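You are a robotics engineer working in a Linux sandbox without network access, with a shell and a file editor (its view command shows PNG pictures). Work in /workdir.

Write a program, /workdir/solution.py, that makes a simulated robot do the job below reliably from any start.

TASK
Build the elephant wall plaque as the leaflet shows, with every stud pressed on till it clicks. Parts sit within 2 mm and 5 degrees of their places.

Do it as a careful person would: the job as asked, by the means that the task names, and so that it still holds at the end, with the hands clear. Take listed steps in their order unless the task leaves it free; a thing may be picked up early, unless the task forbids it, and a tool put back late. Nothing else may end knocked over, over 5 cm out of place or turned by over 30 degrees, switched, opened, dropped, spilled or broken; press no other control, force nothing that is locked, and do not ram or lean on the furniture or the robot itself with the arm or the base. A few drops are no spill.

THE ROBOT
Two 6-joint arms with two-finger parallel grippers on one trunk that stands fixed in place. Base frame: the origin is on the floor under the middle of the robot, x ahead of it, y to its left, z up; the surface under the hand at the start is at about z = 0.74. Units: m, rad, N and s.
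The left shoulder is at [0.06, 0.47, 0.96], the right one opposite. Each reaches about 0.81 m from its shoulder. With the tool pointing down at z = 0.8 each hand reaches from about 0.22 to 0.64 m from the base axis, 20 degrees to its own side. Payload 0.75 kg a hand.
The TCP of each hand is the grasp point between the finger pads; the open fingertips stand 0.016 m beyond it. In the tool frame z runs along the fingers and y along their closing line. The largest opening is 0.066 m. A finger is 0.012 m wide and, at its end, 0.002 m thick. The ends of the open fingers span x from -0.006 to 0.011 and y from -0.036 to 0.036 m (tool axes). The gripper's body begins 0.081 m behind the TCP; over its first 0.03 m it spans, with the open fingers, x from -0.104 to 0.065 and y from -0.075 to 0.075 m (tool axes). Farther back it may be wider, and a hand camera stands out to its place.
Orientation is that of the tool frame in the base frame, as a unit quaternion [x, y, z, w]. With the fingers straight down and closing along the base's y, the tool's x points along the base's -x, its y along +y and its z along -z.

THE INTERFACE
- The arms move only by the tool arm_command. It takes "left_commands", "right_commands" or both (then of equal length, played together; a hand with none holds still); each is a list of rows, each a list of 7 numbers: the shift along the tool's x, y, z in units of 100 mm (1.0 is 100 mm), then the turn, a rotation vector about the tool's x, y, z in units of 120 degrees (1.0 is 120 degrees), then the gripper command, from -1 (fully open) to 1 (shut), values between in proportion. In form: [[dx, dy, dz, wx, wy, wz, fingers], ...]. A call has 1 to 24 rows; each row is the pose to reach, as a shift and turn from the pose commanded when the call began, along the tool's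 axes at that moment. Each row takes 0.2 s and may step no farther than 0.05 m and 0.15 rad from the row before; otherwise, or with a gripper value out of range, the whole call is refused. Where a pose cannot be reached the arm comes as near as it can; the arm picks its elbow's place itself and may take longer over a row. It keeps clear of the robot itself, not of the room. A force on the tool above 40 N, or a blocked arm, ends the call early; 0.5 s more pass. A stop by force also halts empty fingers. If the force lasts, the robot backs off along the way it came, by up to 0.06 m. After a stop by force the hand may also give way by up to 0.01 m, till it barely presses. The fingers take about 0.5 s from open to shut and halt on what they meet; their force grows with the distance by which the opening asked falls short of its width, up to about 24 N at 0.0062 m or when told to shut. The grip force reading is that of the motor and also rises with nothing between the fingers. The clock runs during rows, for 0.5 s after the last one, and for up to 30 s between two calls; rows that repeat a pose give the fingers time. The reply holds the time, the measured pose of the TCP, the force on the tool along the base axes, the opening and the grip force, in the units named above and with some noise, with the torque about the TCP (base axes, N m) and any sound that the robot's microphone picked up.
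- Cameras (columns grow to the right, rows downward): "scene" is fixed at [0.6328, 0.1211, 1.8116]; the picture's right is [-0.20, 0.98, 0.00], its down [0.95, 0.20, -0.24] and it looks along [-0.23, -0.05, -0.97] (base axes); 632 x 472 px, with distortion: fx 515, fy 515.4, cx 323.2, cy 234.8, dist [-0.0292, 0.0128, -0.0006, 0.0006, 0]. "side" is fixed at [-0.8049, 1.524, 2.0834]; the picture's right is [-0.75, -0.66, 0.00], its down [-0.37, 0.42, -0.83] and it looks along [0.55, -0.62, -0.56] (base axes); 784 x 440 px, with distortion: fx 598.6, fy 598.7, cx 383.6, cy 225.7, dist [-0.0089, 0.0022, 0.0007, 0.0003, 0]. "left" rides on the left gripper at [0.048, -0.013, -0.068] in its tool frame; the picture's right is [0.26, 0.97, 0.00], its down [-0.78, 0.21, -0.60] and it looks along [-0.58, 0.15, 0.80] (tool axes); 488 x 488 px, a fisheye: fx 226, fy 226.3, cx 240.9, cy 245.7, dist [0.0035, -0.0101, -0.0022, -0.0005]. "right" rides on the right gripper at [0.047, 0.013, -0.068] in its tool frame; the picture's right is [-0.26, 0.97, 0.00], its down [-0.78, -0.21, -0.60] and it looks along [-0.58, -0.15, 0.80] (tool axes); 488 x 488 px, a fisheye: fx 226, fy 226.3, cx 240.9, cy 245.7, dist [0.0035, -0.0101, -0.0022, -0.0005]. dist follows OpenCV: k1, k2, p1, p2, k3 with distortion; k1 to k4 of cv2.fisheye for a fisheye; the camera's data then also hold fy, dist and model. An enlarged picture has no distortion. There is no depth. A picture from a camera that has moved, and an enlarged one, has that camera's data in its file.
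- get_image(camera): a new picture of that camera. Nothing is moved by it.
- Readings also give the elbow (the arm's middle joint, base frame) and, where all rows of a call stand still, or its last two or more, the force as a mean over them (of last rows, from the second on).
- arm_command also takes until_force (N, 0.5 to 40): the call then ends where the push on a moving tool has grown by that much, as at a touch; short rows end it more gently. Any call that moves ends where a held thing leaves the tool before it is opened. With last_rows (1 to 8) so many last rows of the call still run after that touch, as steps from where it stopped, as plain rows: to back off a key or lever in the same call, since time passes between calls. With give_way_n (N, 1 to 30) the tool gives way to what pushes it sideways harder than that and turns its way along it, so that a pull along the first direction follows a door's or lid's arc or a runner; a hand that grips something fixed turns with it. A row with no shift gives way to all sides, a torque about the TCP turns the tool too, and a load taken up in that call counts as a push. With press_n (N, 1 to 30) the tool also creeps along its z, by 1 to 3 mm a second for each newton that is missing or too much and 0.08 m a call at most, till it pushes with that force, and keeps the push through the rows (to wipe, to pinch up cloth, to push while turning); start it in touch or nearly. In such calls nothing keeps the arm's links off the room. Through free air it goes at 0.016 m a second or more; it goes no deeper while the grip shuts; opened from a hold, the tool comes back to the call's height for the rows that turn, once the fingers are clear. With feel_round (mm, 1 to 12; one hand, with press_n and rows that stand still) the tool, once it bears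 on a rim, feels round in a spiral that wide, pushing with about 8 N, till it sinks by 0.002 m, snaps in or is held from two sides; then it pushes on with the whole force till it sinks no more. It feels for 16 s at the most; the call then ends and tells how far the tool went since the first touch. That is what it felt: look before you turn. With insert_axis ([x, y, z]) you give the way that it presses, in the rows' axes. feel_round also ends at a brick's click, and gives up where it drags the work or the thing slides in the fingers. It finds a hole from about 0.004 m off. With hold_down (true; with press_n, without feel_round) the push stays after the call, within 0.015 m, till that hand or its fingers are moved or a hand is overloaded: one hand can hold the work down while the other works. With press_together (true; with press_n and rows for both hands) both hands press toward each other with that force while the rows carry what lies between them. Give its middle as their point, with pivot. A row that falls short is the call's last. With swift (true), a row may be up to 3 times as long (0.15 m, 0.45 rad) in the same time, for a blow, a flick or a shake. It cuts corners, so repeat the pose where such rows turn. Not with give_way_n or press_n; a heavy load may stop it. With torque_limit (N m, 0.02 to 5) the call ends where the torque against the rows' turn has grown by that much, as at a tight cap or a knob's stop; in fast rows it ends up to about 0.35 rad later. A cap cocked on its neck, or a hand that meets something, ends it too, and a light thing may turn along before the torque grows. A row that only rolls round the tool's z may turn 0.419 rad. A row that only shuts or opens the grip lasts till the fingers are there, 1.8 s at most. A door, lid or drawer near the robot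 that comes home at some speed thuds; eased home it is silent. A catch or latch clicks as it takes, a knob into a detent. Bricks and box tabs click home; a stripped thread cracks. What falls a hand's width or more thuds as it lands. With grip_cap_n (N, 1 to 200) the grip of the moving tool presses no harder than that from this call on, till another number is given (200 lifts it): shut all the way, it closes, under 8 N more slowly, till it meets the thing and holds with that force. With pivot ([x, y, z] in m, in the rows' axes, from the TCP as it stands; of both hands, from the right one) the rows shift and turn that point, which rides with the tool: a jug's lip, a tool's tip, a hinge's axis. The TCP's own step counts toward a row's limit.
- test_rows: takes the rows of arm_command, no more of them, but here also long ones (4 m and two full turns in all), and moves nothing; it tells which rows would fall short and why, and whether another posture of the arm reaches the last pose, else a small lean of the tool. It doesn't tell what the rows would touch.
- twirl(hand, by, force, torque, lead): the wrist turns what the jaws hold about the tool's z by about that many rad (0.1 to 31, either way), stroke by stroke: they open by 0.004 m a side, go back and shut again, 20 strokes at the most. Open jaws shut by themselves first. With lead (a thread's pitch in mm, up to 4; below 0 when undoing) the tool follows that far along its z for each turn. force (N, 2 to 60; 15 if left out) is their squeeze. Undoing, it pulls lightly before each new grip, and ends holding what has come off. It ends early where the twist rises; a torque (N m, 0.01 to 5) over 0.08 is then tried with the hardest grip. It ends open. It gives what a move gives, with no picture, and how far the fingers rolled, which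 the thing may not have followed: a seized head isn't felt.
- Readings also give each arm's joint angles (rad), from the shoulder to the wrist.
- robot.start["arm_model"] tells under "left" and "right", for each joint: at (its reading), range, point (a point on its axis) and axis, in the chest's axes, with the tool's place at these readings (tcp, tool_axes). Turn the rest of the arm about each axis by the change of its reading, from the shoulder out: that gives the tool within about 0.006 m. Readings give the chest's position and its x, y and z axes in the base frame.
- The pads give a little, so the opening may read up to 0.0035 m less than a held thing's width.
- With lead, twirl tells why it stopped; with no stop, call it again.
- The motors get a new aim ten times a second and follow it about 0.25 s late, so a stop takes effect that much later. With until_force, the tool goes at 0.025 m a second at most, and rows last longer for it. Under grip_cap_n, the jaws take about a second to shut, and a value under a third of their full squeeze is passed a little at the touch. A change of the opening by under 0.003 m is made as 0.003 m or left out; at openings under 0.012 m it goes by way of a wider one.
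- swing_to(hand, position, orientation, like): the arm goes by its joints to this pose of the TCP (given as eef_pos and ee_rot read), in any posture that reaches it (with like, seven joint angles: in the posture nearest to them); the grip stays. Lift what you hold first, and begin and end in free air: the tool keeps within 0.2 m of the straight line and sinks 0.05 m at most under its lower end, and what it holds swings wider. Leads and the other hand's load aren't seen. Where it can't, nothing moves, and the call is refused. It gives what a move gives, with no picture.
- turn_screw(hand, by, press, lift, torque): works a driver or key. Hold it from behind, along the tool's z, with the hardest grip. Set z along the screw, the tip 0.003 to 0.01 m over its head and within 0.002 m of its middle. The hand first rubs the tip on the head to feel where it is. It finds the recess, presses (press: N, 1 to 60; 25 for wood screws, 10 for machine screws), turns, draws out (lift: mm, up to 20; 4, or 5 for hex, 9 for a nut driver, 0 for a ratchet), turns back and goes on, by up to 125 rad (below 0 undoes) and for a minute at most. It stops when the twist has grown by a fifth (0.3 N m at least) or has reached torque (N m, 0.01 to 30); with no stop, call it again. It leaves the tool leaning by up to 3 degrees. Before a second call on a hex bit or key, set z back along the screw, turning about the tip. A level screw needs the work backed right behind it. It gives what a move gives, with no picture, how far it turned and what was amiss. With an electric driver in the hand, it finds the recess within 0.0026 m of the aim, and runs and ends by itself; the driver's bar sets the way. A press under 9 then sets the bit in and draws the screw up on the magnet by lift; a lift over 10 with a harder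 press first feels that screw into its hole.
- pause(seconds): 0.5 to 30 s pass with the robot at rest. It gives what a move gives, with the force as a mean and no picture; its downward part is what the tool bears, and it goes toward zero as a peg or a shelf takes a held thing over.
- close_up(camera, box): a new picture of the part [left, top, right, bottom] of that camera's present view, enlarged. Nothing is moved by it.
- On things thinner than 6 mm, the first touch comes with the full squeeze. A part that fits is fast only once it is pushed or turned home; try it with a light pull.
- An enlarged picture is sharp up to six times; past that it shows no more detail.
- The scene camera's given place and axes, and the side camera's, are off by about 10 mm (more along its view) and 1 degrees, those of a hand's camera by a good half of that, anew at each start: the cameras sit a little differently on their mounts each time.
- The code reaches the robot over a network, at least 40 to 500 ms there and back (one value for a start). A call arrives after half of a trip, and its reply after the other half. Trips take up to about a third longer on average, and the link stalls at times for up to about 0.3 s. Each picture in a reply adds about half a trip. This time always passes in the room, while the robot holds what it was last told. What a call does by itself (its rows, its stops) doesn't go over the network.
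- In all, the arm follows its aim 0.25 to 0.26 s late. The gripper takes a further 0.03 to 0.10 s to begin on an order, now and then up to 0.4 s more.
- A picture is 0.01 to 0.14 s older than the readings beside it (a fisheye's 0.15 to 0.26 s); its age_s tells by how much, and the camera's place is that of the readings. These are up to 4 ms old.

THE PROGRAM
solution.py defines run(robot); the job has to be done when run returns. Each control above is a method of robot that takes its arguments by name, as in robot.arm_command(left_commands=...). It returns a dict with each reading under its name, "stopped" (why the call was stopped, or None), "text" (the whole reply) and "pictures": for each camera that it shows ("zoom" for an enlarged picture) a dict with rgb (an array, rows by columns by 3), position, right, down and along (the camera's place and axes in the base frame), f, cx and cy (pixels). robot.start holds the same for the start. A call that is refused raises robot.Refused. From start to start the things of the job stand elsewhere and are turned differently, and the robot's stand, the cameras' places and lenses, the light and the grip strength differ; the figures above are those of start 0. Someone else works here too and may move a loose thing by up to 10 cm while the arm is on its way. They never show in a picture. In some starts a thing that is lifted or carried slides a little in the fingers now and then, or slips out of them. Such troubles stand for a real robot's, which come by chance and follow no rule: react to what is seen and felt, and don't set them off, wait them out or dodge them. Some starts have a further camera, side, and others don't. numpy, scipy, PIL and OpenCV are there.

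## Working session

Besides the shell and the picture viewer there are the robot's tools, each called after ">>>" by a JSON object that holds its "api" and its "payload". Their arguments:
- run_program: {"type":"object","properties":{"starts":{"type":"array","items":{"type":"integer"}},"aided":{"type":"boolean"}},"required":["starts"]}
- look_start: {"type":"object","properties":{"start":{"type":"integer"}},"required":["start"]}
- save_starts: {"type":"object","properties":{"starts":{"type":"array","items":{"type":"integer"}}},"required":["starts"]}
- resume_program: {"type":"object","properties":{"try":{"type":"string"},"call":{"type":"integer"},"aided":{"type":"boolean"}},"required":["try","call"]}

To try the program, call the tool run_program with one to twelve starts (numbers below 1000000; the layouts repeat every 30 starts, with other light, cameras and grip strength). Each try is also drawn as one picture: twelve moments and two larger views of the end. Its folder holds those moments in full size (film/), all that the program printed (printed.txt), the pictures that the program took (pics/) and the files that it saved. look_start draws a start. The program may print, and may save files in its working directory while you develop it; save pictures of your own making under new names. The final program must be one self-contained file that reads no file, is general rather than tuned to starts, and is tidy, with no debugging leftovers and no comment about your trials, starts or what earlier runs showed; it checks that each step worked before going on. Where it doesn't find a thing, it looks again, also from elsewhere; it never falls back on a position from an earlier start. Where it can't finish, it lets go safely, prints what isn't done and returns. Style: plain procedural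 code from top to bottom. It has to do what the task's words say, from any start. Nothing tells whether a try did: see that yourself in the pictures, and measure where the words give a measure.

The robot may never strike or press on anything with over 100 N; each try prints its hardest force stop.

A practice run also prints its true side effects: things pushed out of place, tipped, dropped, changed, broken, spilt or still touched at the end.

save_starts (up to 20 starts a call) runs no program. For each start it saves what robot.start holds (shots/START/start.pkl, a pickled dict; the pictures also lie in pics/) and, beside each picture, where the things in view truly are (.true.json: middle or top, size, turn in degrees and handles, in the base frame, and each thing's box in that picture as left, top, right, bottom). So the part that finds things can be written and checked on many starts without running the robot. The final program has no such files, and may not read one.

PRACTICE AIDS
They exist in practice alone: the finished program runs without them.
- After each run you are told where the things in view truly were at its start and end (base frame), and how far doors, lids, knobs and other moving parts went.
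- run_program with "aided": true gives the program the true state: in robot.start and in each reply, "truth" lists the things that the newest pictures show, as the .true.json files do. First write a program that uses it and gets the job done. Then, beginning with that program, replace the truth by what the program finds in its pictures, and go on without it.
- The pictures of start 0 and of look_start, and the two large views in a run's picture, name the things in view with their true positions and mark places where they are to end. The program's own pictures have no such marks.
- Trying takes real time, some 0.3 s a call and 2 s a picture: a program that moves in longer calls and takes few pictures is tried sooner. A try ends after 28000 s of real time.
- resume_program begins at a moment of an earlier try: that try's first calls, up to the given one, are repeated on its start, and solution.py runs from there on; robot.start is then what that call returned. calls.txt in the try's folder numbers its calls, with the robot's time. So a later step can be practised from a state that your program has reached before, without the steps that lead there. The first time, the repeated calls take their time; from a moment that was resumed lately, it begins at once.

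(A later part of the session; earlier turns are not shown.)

```bash
cd /workdir; cat src/s0_head.py src/s1_models.py src/s2_vision.py
```

```text
"""Builds the elephant wall plaque: ten flat parts go over the pins, then ten studs are pressed on.

Lengths are in mm and poses are 4 x 4 matrices.  Every thing has its own frame on its top face, z up.
The hand cameras measure each thing by its printed marks, and the hand is steered by what they see.
"""
import cv2
import numpy as np
from numpy.linalg import inv, norm
from scipy.optimize import least_squares
from scipy.spatial.transform import Rotation


# ---------------------------------------------------------------- small geometry

def pose(rotation=np.eye(3), place=(0, 0, 0)):
    result = np.eye(4)
    result[:3, :3], result[:3, 3] = rotation, place
    return result


def twist(v):
    """The pose of a shift v[:3] and a rotation vector v[3:]."""
    return pose(Rotation.from_rotvec(v[3:6]).as_matrix(), v[:3])


def untwist(T):
    return np.r_[T[:3, 3], Rotation.from_matrix(T[:3, :3]).as_rotvec()]


def flat(x=0, y=0, z=0, yaw=0):
    return twist(np.array([x, y, z, 0, 0, yaw], float))


def yaw_of(T):
    return np.arctan2(T[1, 0], T[0, 0])


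def tilt_of(T):
    return np.arccos(np.clip(T[2, 2], -1, 1))


def carry(T, points):
    return np.asarray(points, float) @ T[:3, :3].T + T[:3, 3]


def raised(T, height):
    return flat(z=height) @ T


def lifted(points, z=0.0):
    points = np.asarray(points, float)
    return np.concatenate([points, np.full(points.shape[:-1] + (1,), z)], -1)


def polygon(text):
    return np.array(text.replace(",", " ").split(), float).reshape(-1, 2)


def circle(centre, radius, count=32):
    angles = np.arange(count) * 2 * np.pi / count
    return np.add(centre, radius * np.c_[np.cos(angles), np.sin(angles)])


def box(x0, y0, x1, y1):
    return np.array([[x0, y0], [x1, y0], [x1, y1], [x0, y1]], float)


def walk(shape, step, first=0.5):
    """Points evenly spread round a closed polygon, with the normals there."""
    edges = np.roll(shape, -1, 0) - shape
    lengths = norm(edges, axis=1)
    ends = np.cumsum(lengths)
    count = max(4, round(ends[-1] / step))
    at = (np.arange(count) + first) * ends[-1] / count
    k = np.searchsorted(ends, at)
    along = edges[k] / lengths[k, None]
    return shape[k] + along * (at - ends[k] + lengths[k])[:, None], along[:, ::-1] * [1, -1]


# ---------------------------------------------------------------- the kit

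# The dark line that is printed just inside the edge of each part, and the other marks on the top faces.
BODY = polygon("""
    -86.9,17.4 -85.9,19.9 -84.3,21.7 -83,22.4 -79.7,23.6 -74.7,24.2 -64.8,24.4 -58.3,25 -34.5,28.2 -21,29.6
    -18.7,28.7 25.2,28.6 27.5,30 34.5,29.2 41.3,27.8 46.6,26.2 53.1,23.5 59.5,19.4 68.6,14.5 73.4,11.3 76,8.8
    78.2,5.6 80.8,-0.6 87.3,-22.7 87,-28 83.2,-24.3 77.8,-6.5 74.9,2.1 72,6.5 68.9,8.8 67.5,8.2 68.2,4.3
    68.9,-1.5 69,-6.3 67.6,-18.3 64.3,-15.7 61.3,-14 58,-12.9 53.5,-12.8 49,-14.3 45.5,-16.8 43,-20 41.3,-24.6
    33.3,-24.6 31.3,-20.6 28.6,-17.7 25,-15.7 20.1,-14.6 16.4,-15 11.5,-17.1 8.1,-20.3 5.6,-24.9 -8.3,-25.1
    -10.8,-20.4 -13.9,-17.2 -19,-14.9 -23.4,-14.6 -27.3,-15.5 -30.9,-17.4 -33.9,-20.4 -36.4,-25.6 -46,-25.6
    -48.6,-20.5 -52.4,-16.9 -58.5,-14.5 -62.6,-14.7 -65.6,-15.5 -69,-17.5 -72.2,-20.6 -77.6,-17.4 -81.3,-14.3
    -83.7,-10.6 -85.3,-6.9 -86.6,-0.7 -87.4,13.8""")
LEG = polygon("""
    -10.8,27.7 -9.7,31.1 -7.8,33.6 -5.1,35.7 -1.7,36.8 1.6,36.8 5.1,35.7 7.8,33.6 9.6,31.3 10.8,27.9 10.9,24.3
    9.9,-13 10.9,-36 -13.9,-36 -13.9,-31.2 -10,-24.2 -8.9,-8.3 -10.9,25.7""")
TRUNK = polygon("""
    -40.5,27 -36.5,34.4 -32.6,38.4 -29.5,39.8 -25.2,39.4 -21,37.2 -18.1,34.6 -15.4,31.2 -13.4,27.7 -12.2,23.7
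    -11.2,9.6 -9.7,-4.9 -8.8,-8.9 -6.1,-13.5 -3.3,-16.6 0.4,-19 6.2,-14.6 13.5,-7 20.4,3.7 23.4,6.7 27.4,8.3
    30.5,8.5 34.4,7.5 37.4,5.1 39.3,2.6 40.4,-1.7 39.7,-6.5 33.9,-18 30.4,-24 25.8,-29.8 20.7,-33.7 14.7,-36.9
    9.4,-38.9 3.3,-39.9 -3.4,-39.2 -9.5,-36.2 -14.4,-32.2 -18.3,-27.6 -20.9,-23.7 -23.4,-18.5 -25,-12.7
    -25.6,-6.6 -25.8,12.1 -25.2,21.8 -25.8,24.8 -28.5,28.7 -33.3,23.9 -35.4,22.7 -37.6,22.7 -39.8,24.3""")
HOWDAH = polygon("""
    -21.9,-25.4 -21.9,-3.1 -24.4,-1.1 -23.7,2 -21.3,5.6 -18.6,8.6 -15.2,11.8 -9.4,16.2 -3.1,19.2 -3.4,22.5
    -2.4,24.1 0,25.1 2.4,24.1 3.4,22.5 3.1,19.2 9.4,16.2 15.2,11.8 18.6,8.6 21.3,5.6 23.7,2 24.4,-1.1 21.9,-3.1
    21.9,-25.4""")
HOWDAH_DOTS = polygon("""
    -19.2,-3.5 -19.2,-12.3 -19.2,-16.8 -19.2,-21.3 -16.1,-22.6 -11.6,-22.6 -7.2,-22.6 -2.8,-22.6 1.7,-22.6
    6.1,-22.6 10.6,-22.6 15,-22.6 19.3,-22.4 19.3,-18 19.2,-13.5 19.2,-4.6 20.6,-0.6 19.9,2.8 17,6.3 13.8,9.3
    10.4,12.2 6.7,14.5 2.6,16.4 -1.6,17 -5.6,15.1 -9.4,12.8 -12.9,10.1 -16.2,7.1 -19.2,3.8 -21.5,0.1""")
HEAD = polygon("""
    -28.4,6.6 -27.4,12.3 -26.5,16 -24.6,20.1 -22.8,22.3 -20.9,24 -17.4,26.2 -13.5,27.6 -8.9,28.8 -1.4,29.2
    7,28.1 12.1,26.2 16,24.1 18.9,21.4 22.1,17.2 24.1,13.7 25.8,9.7 27.4,4.7 28.1,0.8 28.5,-4.4 28.2,-9.8
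    27.1,-14.7 25.5,-18.3 22.8,-21.1 18.9,-23.5 14.6,-25.3 10.1,-26.7 2.3,-28.6 -3.4,-29.1 -9.3,-28.9
    -13.1,-27.7 -16,-25.9 -18.9,-23.2 -22.4,-18.3 -25.6,-12 -27.4,-5.9 -28.5,1.4""")
TUSK = polygon("""
    -23.6,-15.1 -22.6,-14.6 -11.6,-18.8 -2.4,-19.4 -1,-20.5 -1,-22.5 -2.1,-24.7 -4,-25.9 -7.5,-25.9 -12.2,-24.8
    -14.9,-23.5 -19.6,-19.7""")
CAP = polygon("""
    -23.6,20.8 -15.6,24.8 -5.9,28.1 1.8,28.5 4.6,27.9 6.4,26.4 5.9,25 3,22.8 -0.3,21 -4.9,19.3 -12.3,18.6
    -21.7,19.2""")
CLOTH = polygon("""
    -29.7,-17.3 -27.2,18.7 -26.3,20.1 -24.6,20.9 24.6,20.9 26.3,20.1 27.2,18.7 29.7,-17.3 29.4,-19.2 28.1,-20.6
    26.2,-21 -26.2,-21 -28.1,-20.6 -29.4,-19.2""")
CLOTH_BAND = polygon("-27.4,-18.7 -24.9,18.6 24.9,18.6 27.4,-18.7")
CLOTH_FLOWER = polygon("""
    0,16 -1.9,15.4 -3.8,13.5 -6.2,13 -7.6,11.9 -8.3,10 -7.7,6.9 -8.3,4.4 -7.9,2.6 -6.9,1.3 -3.7,0.3 -2.3,-1.2
    0,-2.2 2.3,-1.2 3.7,0.3 6.9,1.3 7.9,2.6 8.3,4.4 7.7,6.9 8.3,10 7.6,11.9 6.2,13 3.8,13.5 1.9,15.4""")
EAR = polygon("""
    -18.8,6.3 -18.5,10.6 -18,13.6 -16.6,17.1 -15,19.9 -12.2,23.1 -9.5,25.2 -6.1,26.4 -3.5,26.5 -0.4,26.3
    4.4,25.2 7.3,24.1 9.8,22.7 12.5,20.1 15,16.8 17,12.5 18.4,7.5 18.8,2.6 18.2,-2.6 16.1,-10.3 14.1,-14.8
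    11.6,-18.1 8.1,-21.9 3.2,-25.5 0.1,-26.5 -2.6,-26.2 -5.4,-24.5 -8.5,-21.7 -11.9,-17.7 -14,-14.2 -15.5,-11.3
    -16.8,-7.6 -18.3,-1.3""")
EAR_LINE = polygon("""
    -16,6.2 -15.7,10 -15.2,13.1 -13.6,16.8 -12.1,19 -10.1,21.2 -7,23.2 -5.3,23.5 0,23.3 5,21.9 8.3,20.1
    10.6,17.8 12.5,15.4 15.1,9.5 15.7,6.4 16,2.5 15.2,-2.5 14.1,-7.1 11.5,-13.4 9.5,-16.4 6.7,-19.1 3.3,-21.9
    1.4,-23 0,-23.5 -1.8,-23.3 -3.8,-22 -6.3,-19.8 -10.2,-15.4 -13.1,-9.5 -14.3,-6.1 -15.4,-1.3""")
PETAL = polygon("0,6 1.4,6.7 3.6,8.7 5.1,12.7 4.4,14 2.7,15.7 0,17 -2.7,15.7 -4.4,14 -5.1,12.7 -3.6,8.7 -1.4,6.7")

ORANGE, RED, YELLOW, PINK = (175, 87, 45), (145, 50, 43), (185, 147, 30), (165, 69, 93)
WHITE, INK, TEAL, GREEN, WOOD = (195, 195, 195), (45, 28, 22), (45, 110, 105), (42, 97, 58), (135, 110, 78)
BRASS, BLACK = (150, 112, 42), (30, 30, 30)
THICK = 10.0        # of every flat part
RIM = 0.9           # from the dark line to the edge


def part(colour, line, holes, bore, marks=()):
    """A mark is (colour, polygon, width of its stroke or 0 if it is filled)."""
    marks = list(marks) + [(INK, line, 0.55)] + [(INK, circle(hole, bore), 0) for hole in holes]
    points, outward = walk(line if cv2.contourArea(line.astype(np.float32), True) > 0 else line[::-1], 2.0)
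    edge = points + RIM * outward
    return {"colour": colour, "line": line, "holes": np.array(holes), "marks": marks, "step": 1.0, "grain": 0.05,
            "edge": edge, "thick": THICK, "rims": np.array([lifted(edge), lifted(edge, -THICK)]),
            "outward": lifted(outward)}


def stud(colour, radius, thick, bevel, inlay=0):
    """A round stud with a bevelled top, which may bear a disc of another colour."""
    round_ = circle((0, 0), 1, 48)
    rims = np.array([lifted(round_ * (radius - bevel)), lifted(round_ * radius, -bevel), lifted(round_ * radius, -thick)])
    outward = lifted(round_)
    if inlay:
        rims = np.concatenate([rims, np.tile(lifted(round_ * inlay), (3, 1, 1))], 1)
        outward = np.vstack([outward, -outward])
    return {"colour": colour, "edge": round_ * radius, "thick": thick, "rims": rims, "outward": outward,
            "holes": np.zeros((1, 2)), "radius": radius, "inlay": inlay}


def plaque():
    corners = ((140, 96), (-140, 96), (-140, -96), (140, -96))
    band = np.vstack([circle(corner, 4)[np.arange(8 * k, 8 * k + 9) % 32] for k, corner in enumerate(corners)])
    dots, across = walk(np.roll(band, -9, 0), 7.0227, first=0.931)
    marks = [(RED, band, 3.3), (GREEN, box(-70.2, -91.3, 136, -89.1), 0)]
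    for centre in ((118, 74), (-118, -74)):
        shapes = [(TEAL, carry(flat(*centre, 0, k * np.pi / 4), lifted(PETAL))[:, :2]) for k in range(8)]
        for colour, shape in shapes + [(YELLOW, circle(centre, 5))]:
            marks += [(colour, shape, 0), (INK, shape, 0.45)]
    return {"colour": WHITE, "around": WOOD, "line": box(-148, -104, 148, 104), "marks": marks, "step": 3.0,
            "grain": 0.1, "dots": (dots, across[:, ::-1] * [1, -1])}


KIT = {
    "plaque": plaque(),
    "body": part(ORANGE, BODY, [(-74.23, 17.13), (-73.24, -2.83), (-16.32, -0.94), (21.64, -1.01)], 3.3,
                 [(INK, circle((86.4, -28.6), 5.2), 0)]),
    "leg": part(ORANGE, LEG, [(0, 26), (0, -18)], 3.3),
    "trunk": part(ORANGE, TRUNK, [(-16.38, -12.28), (29.57, -0.36)], 3.3),
    "howdah": part(RED, HOWDAH, [(0, -0.5), (0, -17.5)], 3.25,
                   [(YELLOW, circle(dot, 0.85), 0) for dot in HOWDAH_DOTS] + [(YELLOW, box(-21.6, -10.2, 21.6, -8.65), 0)]),
    "head": part(ORANGE, HEAD, [(-13.45, 9.22), (16.54, 7.22), (17.56, -12.73)], 3.43,
                 [(RED, CAP, 0), (WHITE, TUSK, 0), (INK, TUSK, 0.5),
                  (WHITE, circle((-13.5, 9.2), 8.5), 0), (INK, circle((-13.5, 9.2), 8.5), 0.5)]),
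    "cloth": part(YELLOW, CLOTH, [(-19, -7), (19, -7)], 3.37,
                  [(RED, CLOTH_BAND, 2.0), (GREEN, CLOTH_FLOWER, 0), (YELLOW, circle((0, 6.93), 3.8), 0),
                   (RED, circle((0, 6.93), 2.6), 0)]),
    "ear": part(PINK, EAR, [(-5.08, 10.38), (-4.1, -9.6)], 3.5, [(WHITE, EAR_LINE, 0.5)]),
    "yellow stud": stud(YELLOW, 10.0, 10.6, 1.3, 3.35),
    "mirror stud": stud(BRASS, 7.9, 10.6, 1.0, 5.75),
    "black stud": stud(BLACK, 6.5, 10.6, 1.5),
    "pin": stud(WOOD, 2.95, 17, 1.0),
}


# The plaque's pins: x, y and height.
PINS = {
    "trunk": (-114, 14, 16.6), "eye": (-68, 26, 26.8), "upper neck": (-38, 24, 37), "lower neck": (-37, 4, 29.4),
    "front back": (20, 6, 26.8), "rear back": (58, 6, 26.8), "roof": (39, 64, 16.6), "seat": (39, 47, 9),
    "hip 1": (-24, -22, 9), "hip 2": (14, -22, 9), "hip 3": (56, -22, 9), "hip 4": (92, -20, 9),
    "foot 1": (-30.88, -65.46, 16.6), "foot 2": (12.46, -65.97, 16.6),
    "foot 3": (57.54, -65.97, 16.6), "foot 4": (99.64, -63.33, 16.6),
}
LAYER = 10.1

# The leaflet's steps in their order: the kind of thing, the layers below it and the pins for its holes.
STEPS = (
    [("body", 0, ["upper neck", "lower neck", "front back", "rear back"])]
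    + [("leg", 0, [f"hip {k}", f"foot {k}"]) for k in (1, 2, 3, 4)]
    + [("howdah", 0, ["roof", "seat"]), ("trunk", 0, ["trunk", "eye"])]
    + [("cloth", 1, ["front back", "rear back"]), ("head", 1, ["eye", "upper neck", "lower neck"])]
    + [("ear", 2, ["upper neck", "lower neck"])]
    + [("yellow stud", 1, [f"foot {k}"]) for k in (1, 2, 3, 4)]
    + [("mirror stud", 1, ["trunk"]), ("mirror stud", 3, ["upper neck"]), ("mirror stud", 1, ["roof"])]
    + [("mirror stud", 2, ["front back"]), ("mirror stud", 2, ["rear back"]), ("black stud", 2, ["eye"])]
)


def place_of(kind, layers, pins):
    """The pose on the plaque that puts a thing's holes over these pins."""
    holes, spots = KIT[kind]["holes"] @ [1, 1j], np.array([PINS[pin][:2] for pin in pins]) @ [1, 1j]
    yaw = np.angle(np.vdot(holes - holes.mean(), spots - spots.mean()))
    middle = spots.mean() - holes.mean() * np.exp(1j * yaw)
    return flat(middle.real, middle.imag, layers * LAYER + KIT[kind]["thick"], yaw)

# ---------------------------------------------------------------- measuring in pictures

BLURS = 0.1 * 2 ** (np.arange(14) / 2)      # the blurs (mm) at which a model's profiles are kept
SPACINGS = 0.05 + 0.5 * BLURS               # the spacing of a profile's samples at each blur
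HALF = 6                                    # a profile has this many samples to each side
WINDOW = np.hanning(2 * HALF + 5)[2:-2] / np.hanning(2 * HALF + 5)[2:-2].sum()


def project(picture, points):
    """Pixels of points given in the camera's frame."""
    x, y, z = np.moveaxis(points, -1, 0)
    k = picture.get("dist")
    if picture.get("model") == "fisheye":
        r = np.hypot(x, y) + 1e-9
        t = np.arctan2(r, z)
        scale = t * (1 + k[0] * t ** 2 + k[1] * t ** 4 + k[2] * t ** 6 + k[3] * t ** 8) / r
        scale = np.where(t < 1.3, scale, 1e3)
    else:
        scale = 1 / np.maximum(z, 1e-3)
        if k is not None:
            r2 = np.minimum((x * x + y * y) * scale ** 2, 1.5)
            scale = scale * (1 + k[0] * r2 + k[1] * r2 ** 2)
    pixels = np.stack([x * scale * picture["f"] + picture["cx"],
                       y * scale * picture.get("fy", picture["f"]) + picture["cy"]], -1)
    return np.clip(pixels - 0.25 * (picture.get("model") == "fisheye"), -9999, 9999)


def within(picture, pixels, margin=2):
    height, width = picture["rgb"].shape[:2]
    inside = (pixels > margin).all(-1) & (pixels[..., 0] < width - 1 - margin) & (pixels[..., 1] < height - 1 - margin)
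    if picture.get("model") == "fisheye":
        inside &= norm(pixels - [width / 2, height / 2], axis=-1) < 0.485 * width
    return inside


def sample(image, pixels):
    return cv2.remap(image, pixels.astype(np.float32), None, cv2.INTER_CUBIC, borderMode=cv2.BORDER_REPLICATE)


def blurred(picture, blur):
    if blur not in picture:
        picture[blur] = cv2.GaussianBlur(picture["rgb"].astype(np.float32), (0, 0), blur)
    return picture[blur]


def prepare(model):
    """Paints a model and keeps, for sites along all its marks, the colour profile across the mark."""
    grain, low = model["grain"], model["line"].min(0) - 30
    width, height = np.ceil((np.ptp(model["line"], axis=0) + 60) / grain).astype(int)
    canvas = np.full((height, width, 3), model.get("around", model["colour"]), np.uint8)
    dots, lengthwise = model.get("dots", (np.zeros((0, 2)), np.zeros((0, 2))))
    for colour, shape, stroke in ([(model["colour"], model["line"], 0)] + model["marks"]
                                  + [(YELLOW, circle(dot, 1.0), 0) for dot in dots]):
        corners = [np.round((shape - low) / grain * 16).astype(np.int32)]
        if stroke:
            cv2.polylines(canvas, corners, True, colour, round(stroke / grain) - 1, cv2.LINE_8, 4)
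        else:
            cv2.fillPoly(canvas, corners, colour, cv2.LINE_8, 4)
    sites, normals = [], []
    for colour, shape, stroke in model["marks"]:
        points, across = walk(shape, model["step"])
        for side in ((-0.5, 0.5) if stroke > 1 else (0,)):
            sites.append(points + side * stroke * across)
            normals.append(across)
    sites, first = np.unique(np.vstack(sites), axis=0, return_index=True)
    normals = np.vstack([np.vstack(normals)[first], lengthwise, lengthwise])
    repeating = np.arange(len(normals)) >= len(sites)
    sites = np.vstack([sites, dots - lengthwise, dots + lengthwise])
    profiles, channels = [], []
    for blur, step in zip(BLURS, SPACINGS):
        while blur > 3 * grain:
            canvas, grain = cv2.pyrDown(canvas), 2 * grain
        offsets = np.arange(-HALF, HALF + 1) * step
        image = cv2.GaussianBlur(canvas, (0, 0), 0.95 * blur / grain)
        cuts = sample(image, (sites[:, None] + offsets[:, None] * normals[:, None] - low) / grain).astype(float)
        cuts -= np.einsum("nlc,l->nc", cuts, WINDOW)[:, None]
        channels.append(np.einsum("nlc,l->nc", cuts ** 2, WINDOW).argmax(1))
        profiles.append(cuts[np.arange(len(sites)), :, channels[-1]])
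    model.update(sites=lifted(sites), normals=lifted(normals), repeating=repeating,
                 profiles=np.array(profiles), channels=np.array(channels))


def match(model, picture, T, blur, reach):
    """Slides each site's profile along its normal.  T is the model's pose in the camera's frame."""
    sites, normals = model["sites"], model["normals"]
    pixels, size = pixel_sizes(picture, T, sites, normals)
    level = np.round(2 * np.log2(np.maximum(size, 1e-3) * np.hypot(blur, 1.0) / BLURS[0])).astype(int)
    aliased = model["repeating"] & ((reach > 4) | (level > 6))
    use = np.flatnonzero(within(picture, pixels, 5) & (level < len(BLURS)) & ~aliased)
    level = np.maximum(level[use], 0)
    template = model["profiles"][level, use]
    contrast = np.sqrt(template ** 2 @ WINDOW)
    keep = contrast > 4
    use, level, template, contrast = use[keep], level[keep], template[keep], contrast[keep]
    if len(use) < 8:
        return None
    sites, normals, step = sites[use], normals[use], SPACINGS[level]
    offsets = np.arange(-HALF - reach, HALF + reach + 1) * step[:, None]
    pixels = project(picture, carry(T, sites[:, None] + offsets[..., None] * normals[:, None]))
    cuts = sample(blurred(picture, blur), pixels)[np.arange(len(use)), :, model["channels"][level, use]]
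    cuts = np.lib.stride_tricks.sliding_window_view(cuts, 2 * HALF + 1, axis=1)
    spread = np.maximum(cuts ** 2 @ WINDOW - (cuts @ WINDOW) ** 2, 0) + (0.12 * contrast[:, None]) ** 2 + 1
    scores = np.einsum("nkl,nl->nk", cuts, template * WINDOW) / np.sqrt(spread) / contrast[:, None]
    scores *= within(picture, pixels[:, HALF:-HALF], 4)
    return {"use": use, "scores": scores, "step": step, "size": size[use], "slopes": slopes(T, sites, normals)}


def likeness(picture, colour):
    """How well each pixel has this hue, from 0 (grey, or another hue) to 1.  For black: how dark it is."""
    if colour not in picture:
        rgb = blurred(picture, 0.5) + 1
        if colour == BLACK:
            like = 1.25 - rgb.max(-1) / np.percentile(rgb.max(-1), 70) * 1.25
        else:
            hue = np.divide(colour, sum(colour))
            like = 1 - norm(rgb / rgb.sum(-1, keepdims=True) - hue, axis=-1) / norm(hue - 1 / 3)
        picture[colour] = np.clip(like, 0, 1).astype(np.float32)
    return picture[colour]


def match_outline(model, picture, T, blur, reach):
    """Seeks the edge of a thing's colour: at its top or at its foot, whichever the camera sees outermost."""
    eye, rims, normals = inv(T)[:3, 3], model["rims"], model["outward"]
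    seen = (rims - eye) * eye[2] / (eye[2] - rims[..., 2:])
    sites = rims[(seen * normals).sum(-1).argmax(0), np.arange(len(normals))]
    pixels, size = pixel_sizes(picture, T, sites, normals)
    use = np.flatnonzero(within(picture, pixels, 5) & (size < 5))
    if len(use) < 8:
        return None
    sites, normals, size = sites[use], normals[use], size[use]
    step = np.maximum(size, 0.15) * blur / 2
    offsets = np.arange(-3 - reach, 4 + reach) * step[:, None]
    pixels = project(picture, carry(T, sites[:, None] + offsets[..., None] * normals[:, None]))
    cuts = sample(likeness(picture, model["colour"]), pixels)
    fall = np.lib.stride_tricks.sliding_window_view(cuts, 7, axis=1) @ np.array([2, 3, 2, 0, -2, -3, -2]) / 7
    scores = np.tanh(3.5 * fall) * within(picture, pixels[:, 3:-3], 4)
    return {"use": use, "scores": scores, "step": step, "size": size, "slopes": slopes(T, sites, normals)}


def pixel_sizes(picture, T, sites, normals):
    """The sites' pixels, and how many mm along each normal a pixel spans."""
    pixels = project(picture, carry(T, sites))
    across = project(picture, carry(T, sites + 0.1 * normals)) - pixels
    along = project(picture, carry(T, sites + 0.1 * np.cross(normals, (0, 0, 1)))) - pixels
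    return pixels, 0.1 * norm(along, axis=1) / (np.abs(across[:, 0] * along[:, 1] - across[:, 1] * along[:, 0]) + 1e-9)


def slopes(T, sites, normals):
    """How far each site seems to move along its normal for a small twist of the model."""
    rays = sites - inv(T)[:3, 3]
    pull = normals.copy()
    pull[:, 2] = -(normals * rays).sum(1) / rays[:, 2]
    return np.c_[pull, np.cross(sites, pull)]


def peaks(found, nearness):
    """The offset (mm) and the score of each site's best match, near ones preferred."""
    scores = found["scores"]
    reach = scores.shape[1] // 2
    left, middle, right = scores[:, :-2], scores[:, 1:-1], scores[:, 2:]
    merit = np.where((middle >= left) & (middle >= right), middle, -1) - nearness * np.abs(np.arange(1 - reach, reach))
    rows, best = np.arange(len(scores)), merit.argmax(1)
    a, b, c = left[rows, best], middle[rows, best], right[rows, best]
    offset = best + 1 - reach + np.clip(0.5 * (a - c) / np.minimum(a - 2 * b + c, -1e-6), -0.5, 0.5)
    return offset * found["step"], np.where(merit[rows, best] > -1, b, 0)


def refine(model, pictures, T, stages, prior=None, matcher=match):
    """Fits a model's pose to a picture, or to a list of them.  A stage is (blur, reach).

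    prior is (pose, the spread of each part of a twist from it).  The result has the pose T, the number
    and share of the sites that agree with it, and its covariance."""
    pictures = pictures if isinstance(pictures, list) else [pictures]
    fit = {"T": T, "count": 0, "share": 0.0, "cov": np.eye(6) * 1e4}
    for blur, reach in stages:
        found = [f for f in (matcher(model, picture, inv(picture["pose"]) @ T, blur, reach) for picture in pictures) if f]
        if not found:
            return dict(fit, count=0, share=0.0)
        offset, score = np.hstack([peaks(f, 0.15 / reach) for f in found])
        unit = np.concatenate([np.maximum(f["size"] * np.hypot(blur, 1), 0.12) for f in found])
        rows, offset = np.vstack([f["slopes"] for f in found]) / unit[:, None], offset / unit
        trust = np.clip((score - 0.55) / 0.35, 0, 1)
        stiff = 1 / np.square(prior[1] if prior else (50, 50, 50, 0.3, 0.3, 0.3))
        home = untwist(inv(T) @ prior[0]) if prior else np.zeros(6)
        change = np.zeros(6)
        for scale in np.geomspace(0.4 * reach, 0.35, 8):
            weight = trust / (1 + ((offset - rows @ change) / scale) ** 2 / 2) ** 2
            normal = rows.T @ (rows * weight[:, None]) + np.diag(stiff)
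            change = np.linalg.solve(normal, rows.T @ (weight * offset) + stiff * home)
        T = T @ twist(change)
        good = (np.abs(offset - rows @ change) < 0.8) & (score > 0.7)
        fit = {"T": T, "count": int(good.sum()), "share": good.mean(), "cov": inv(normal)}
        fit["good"] = np.concatenate([f["use"] for f in found])[good]  #D
    return fit
```

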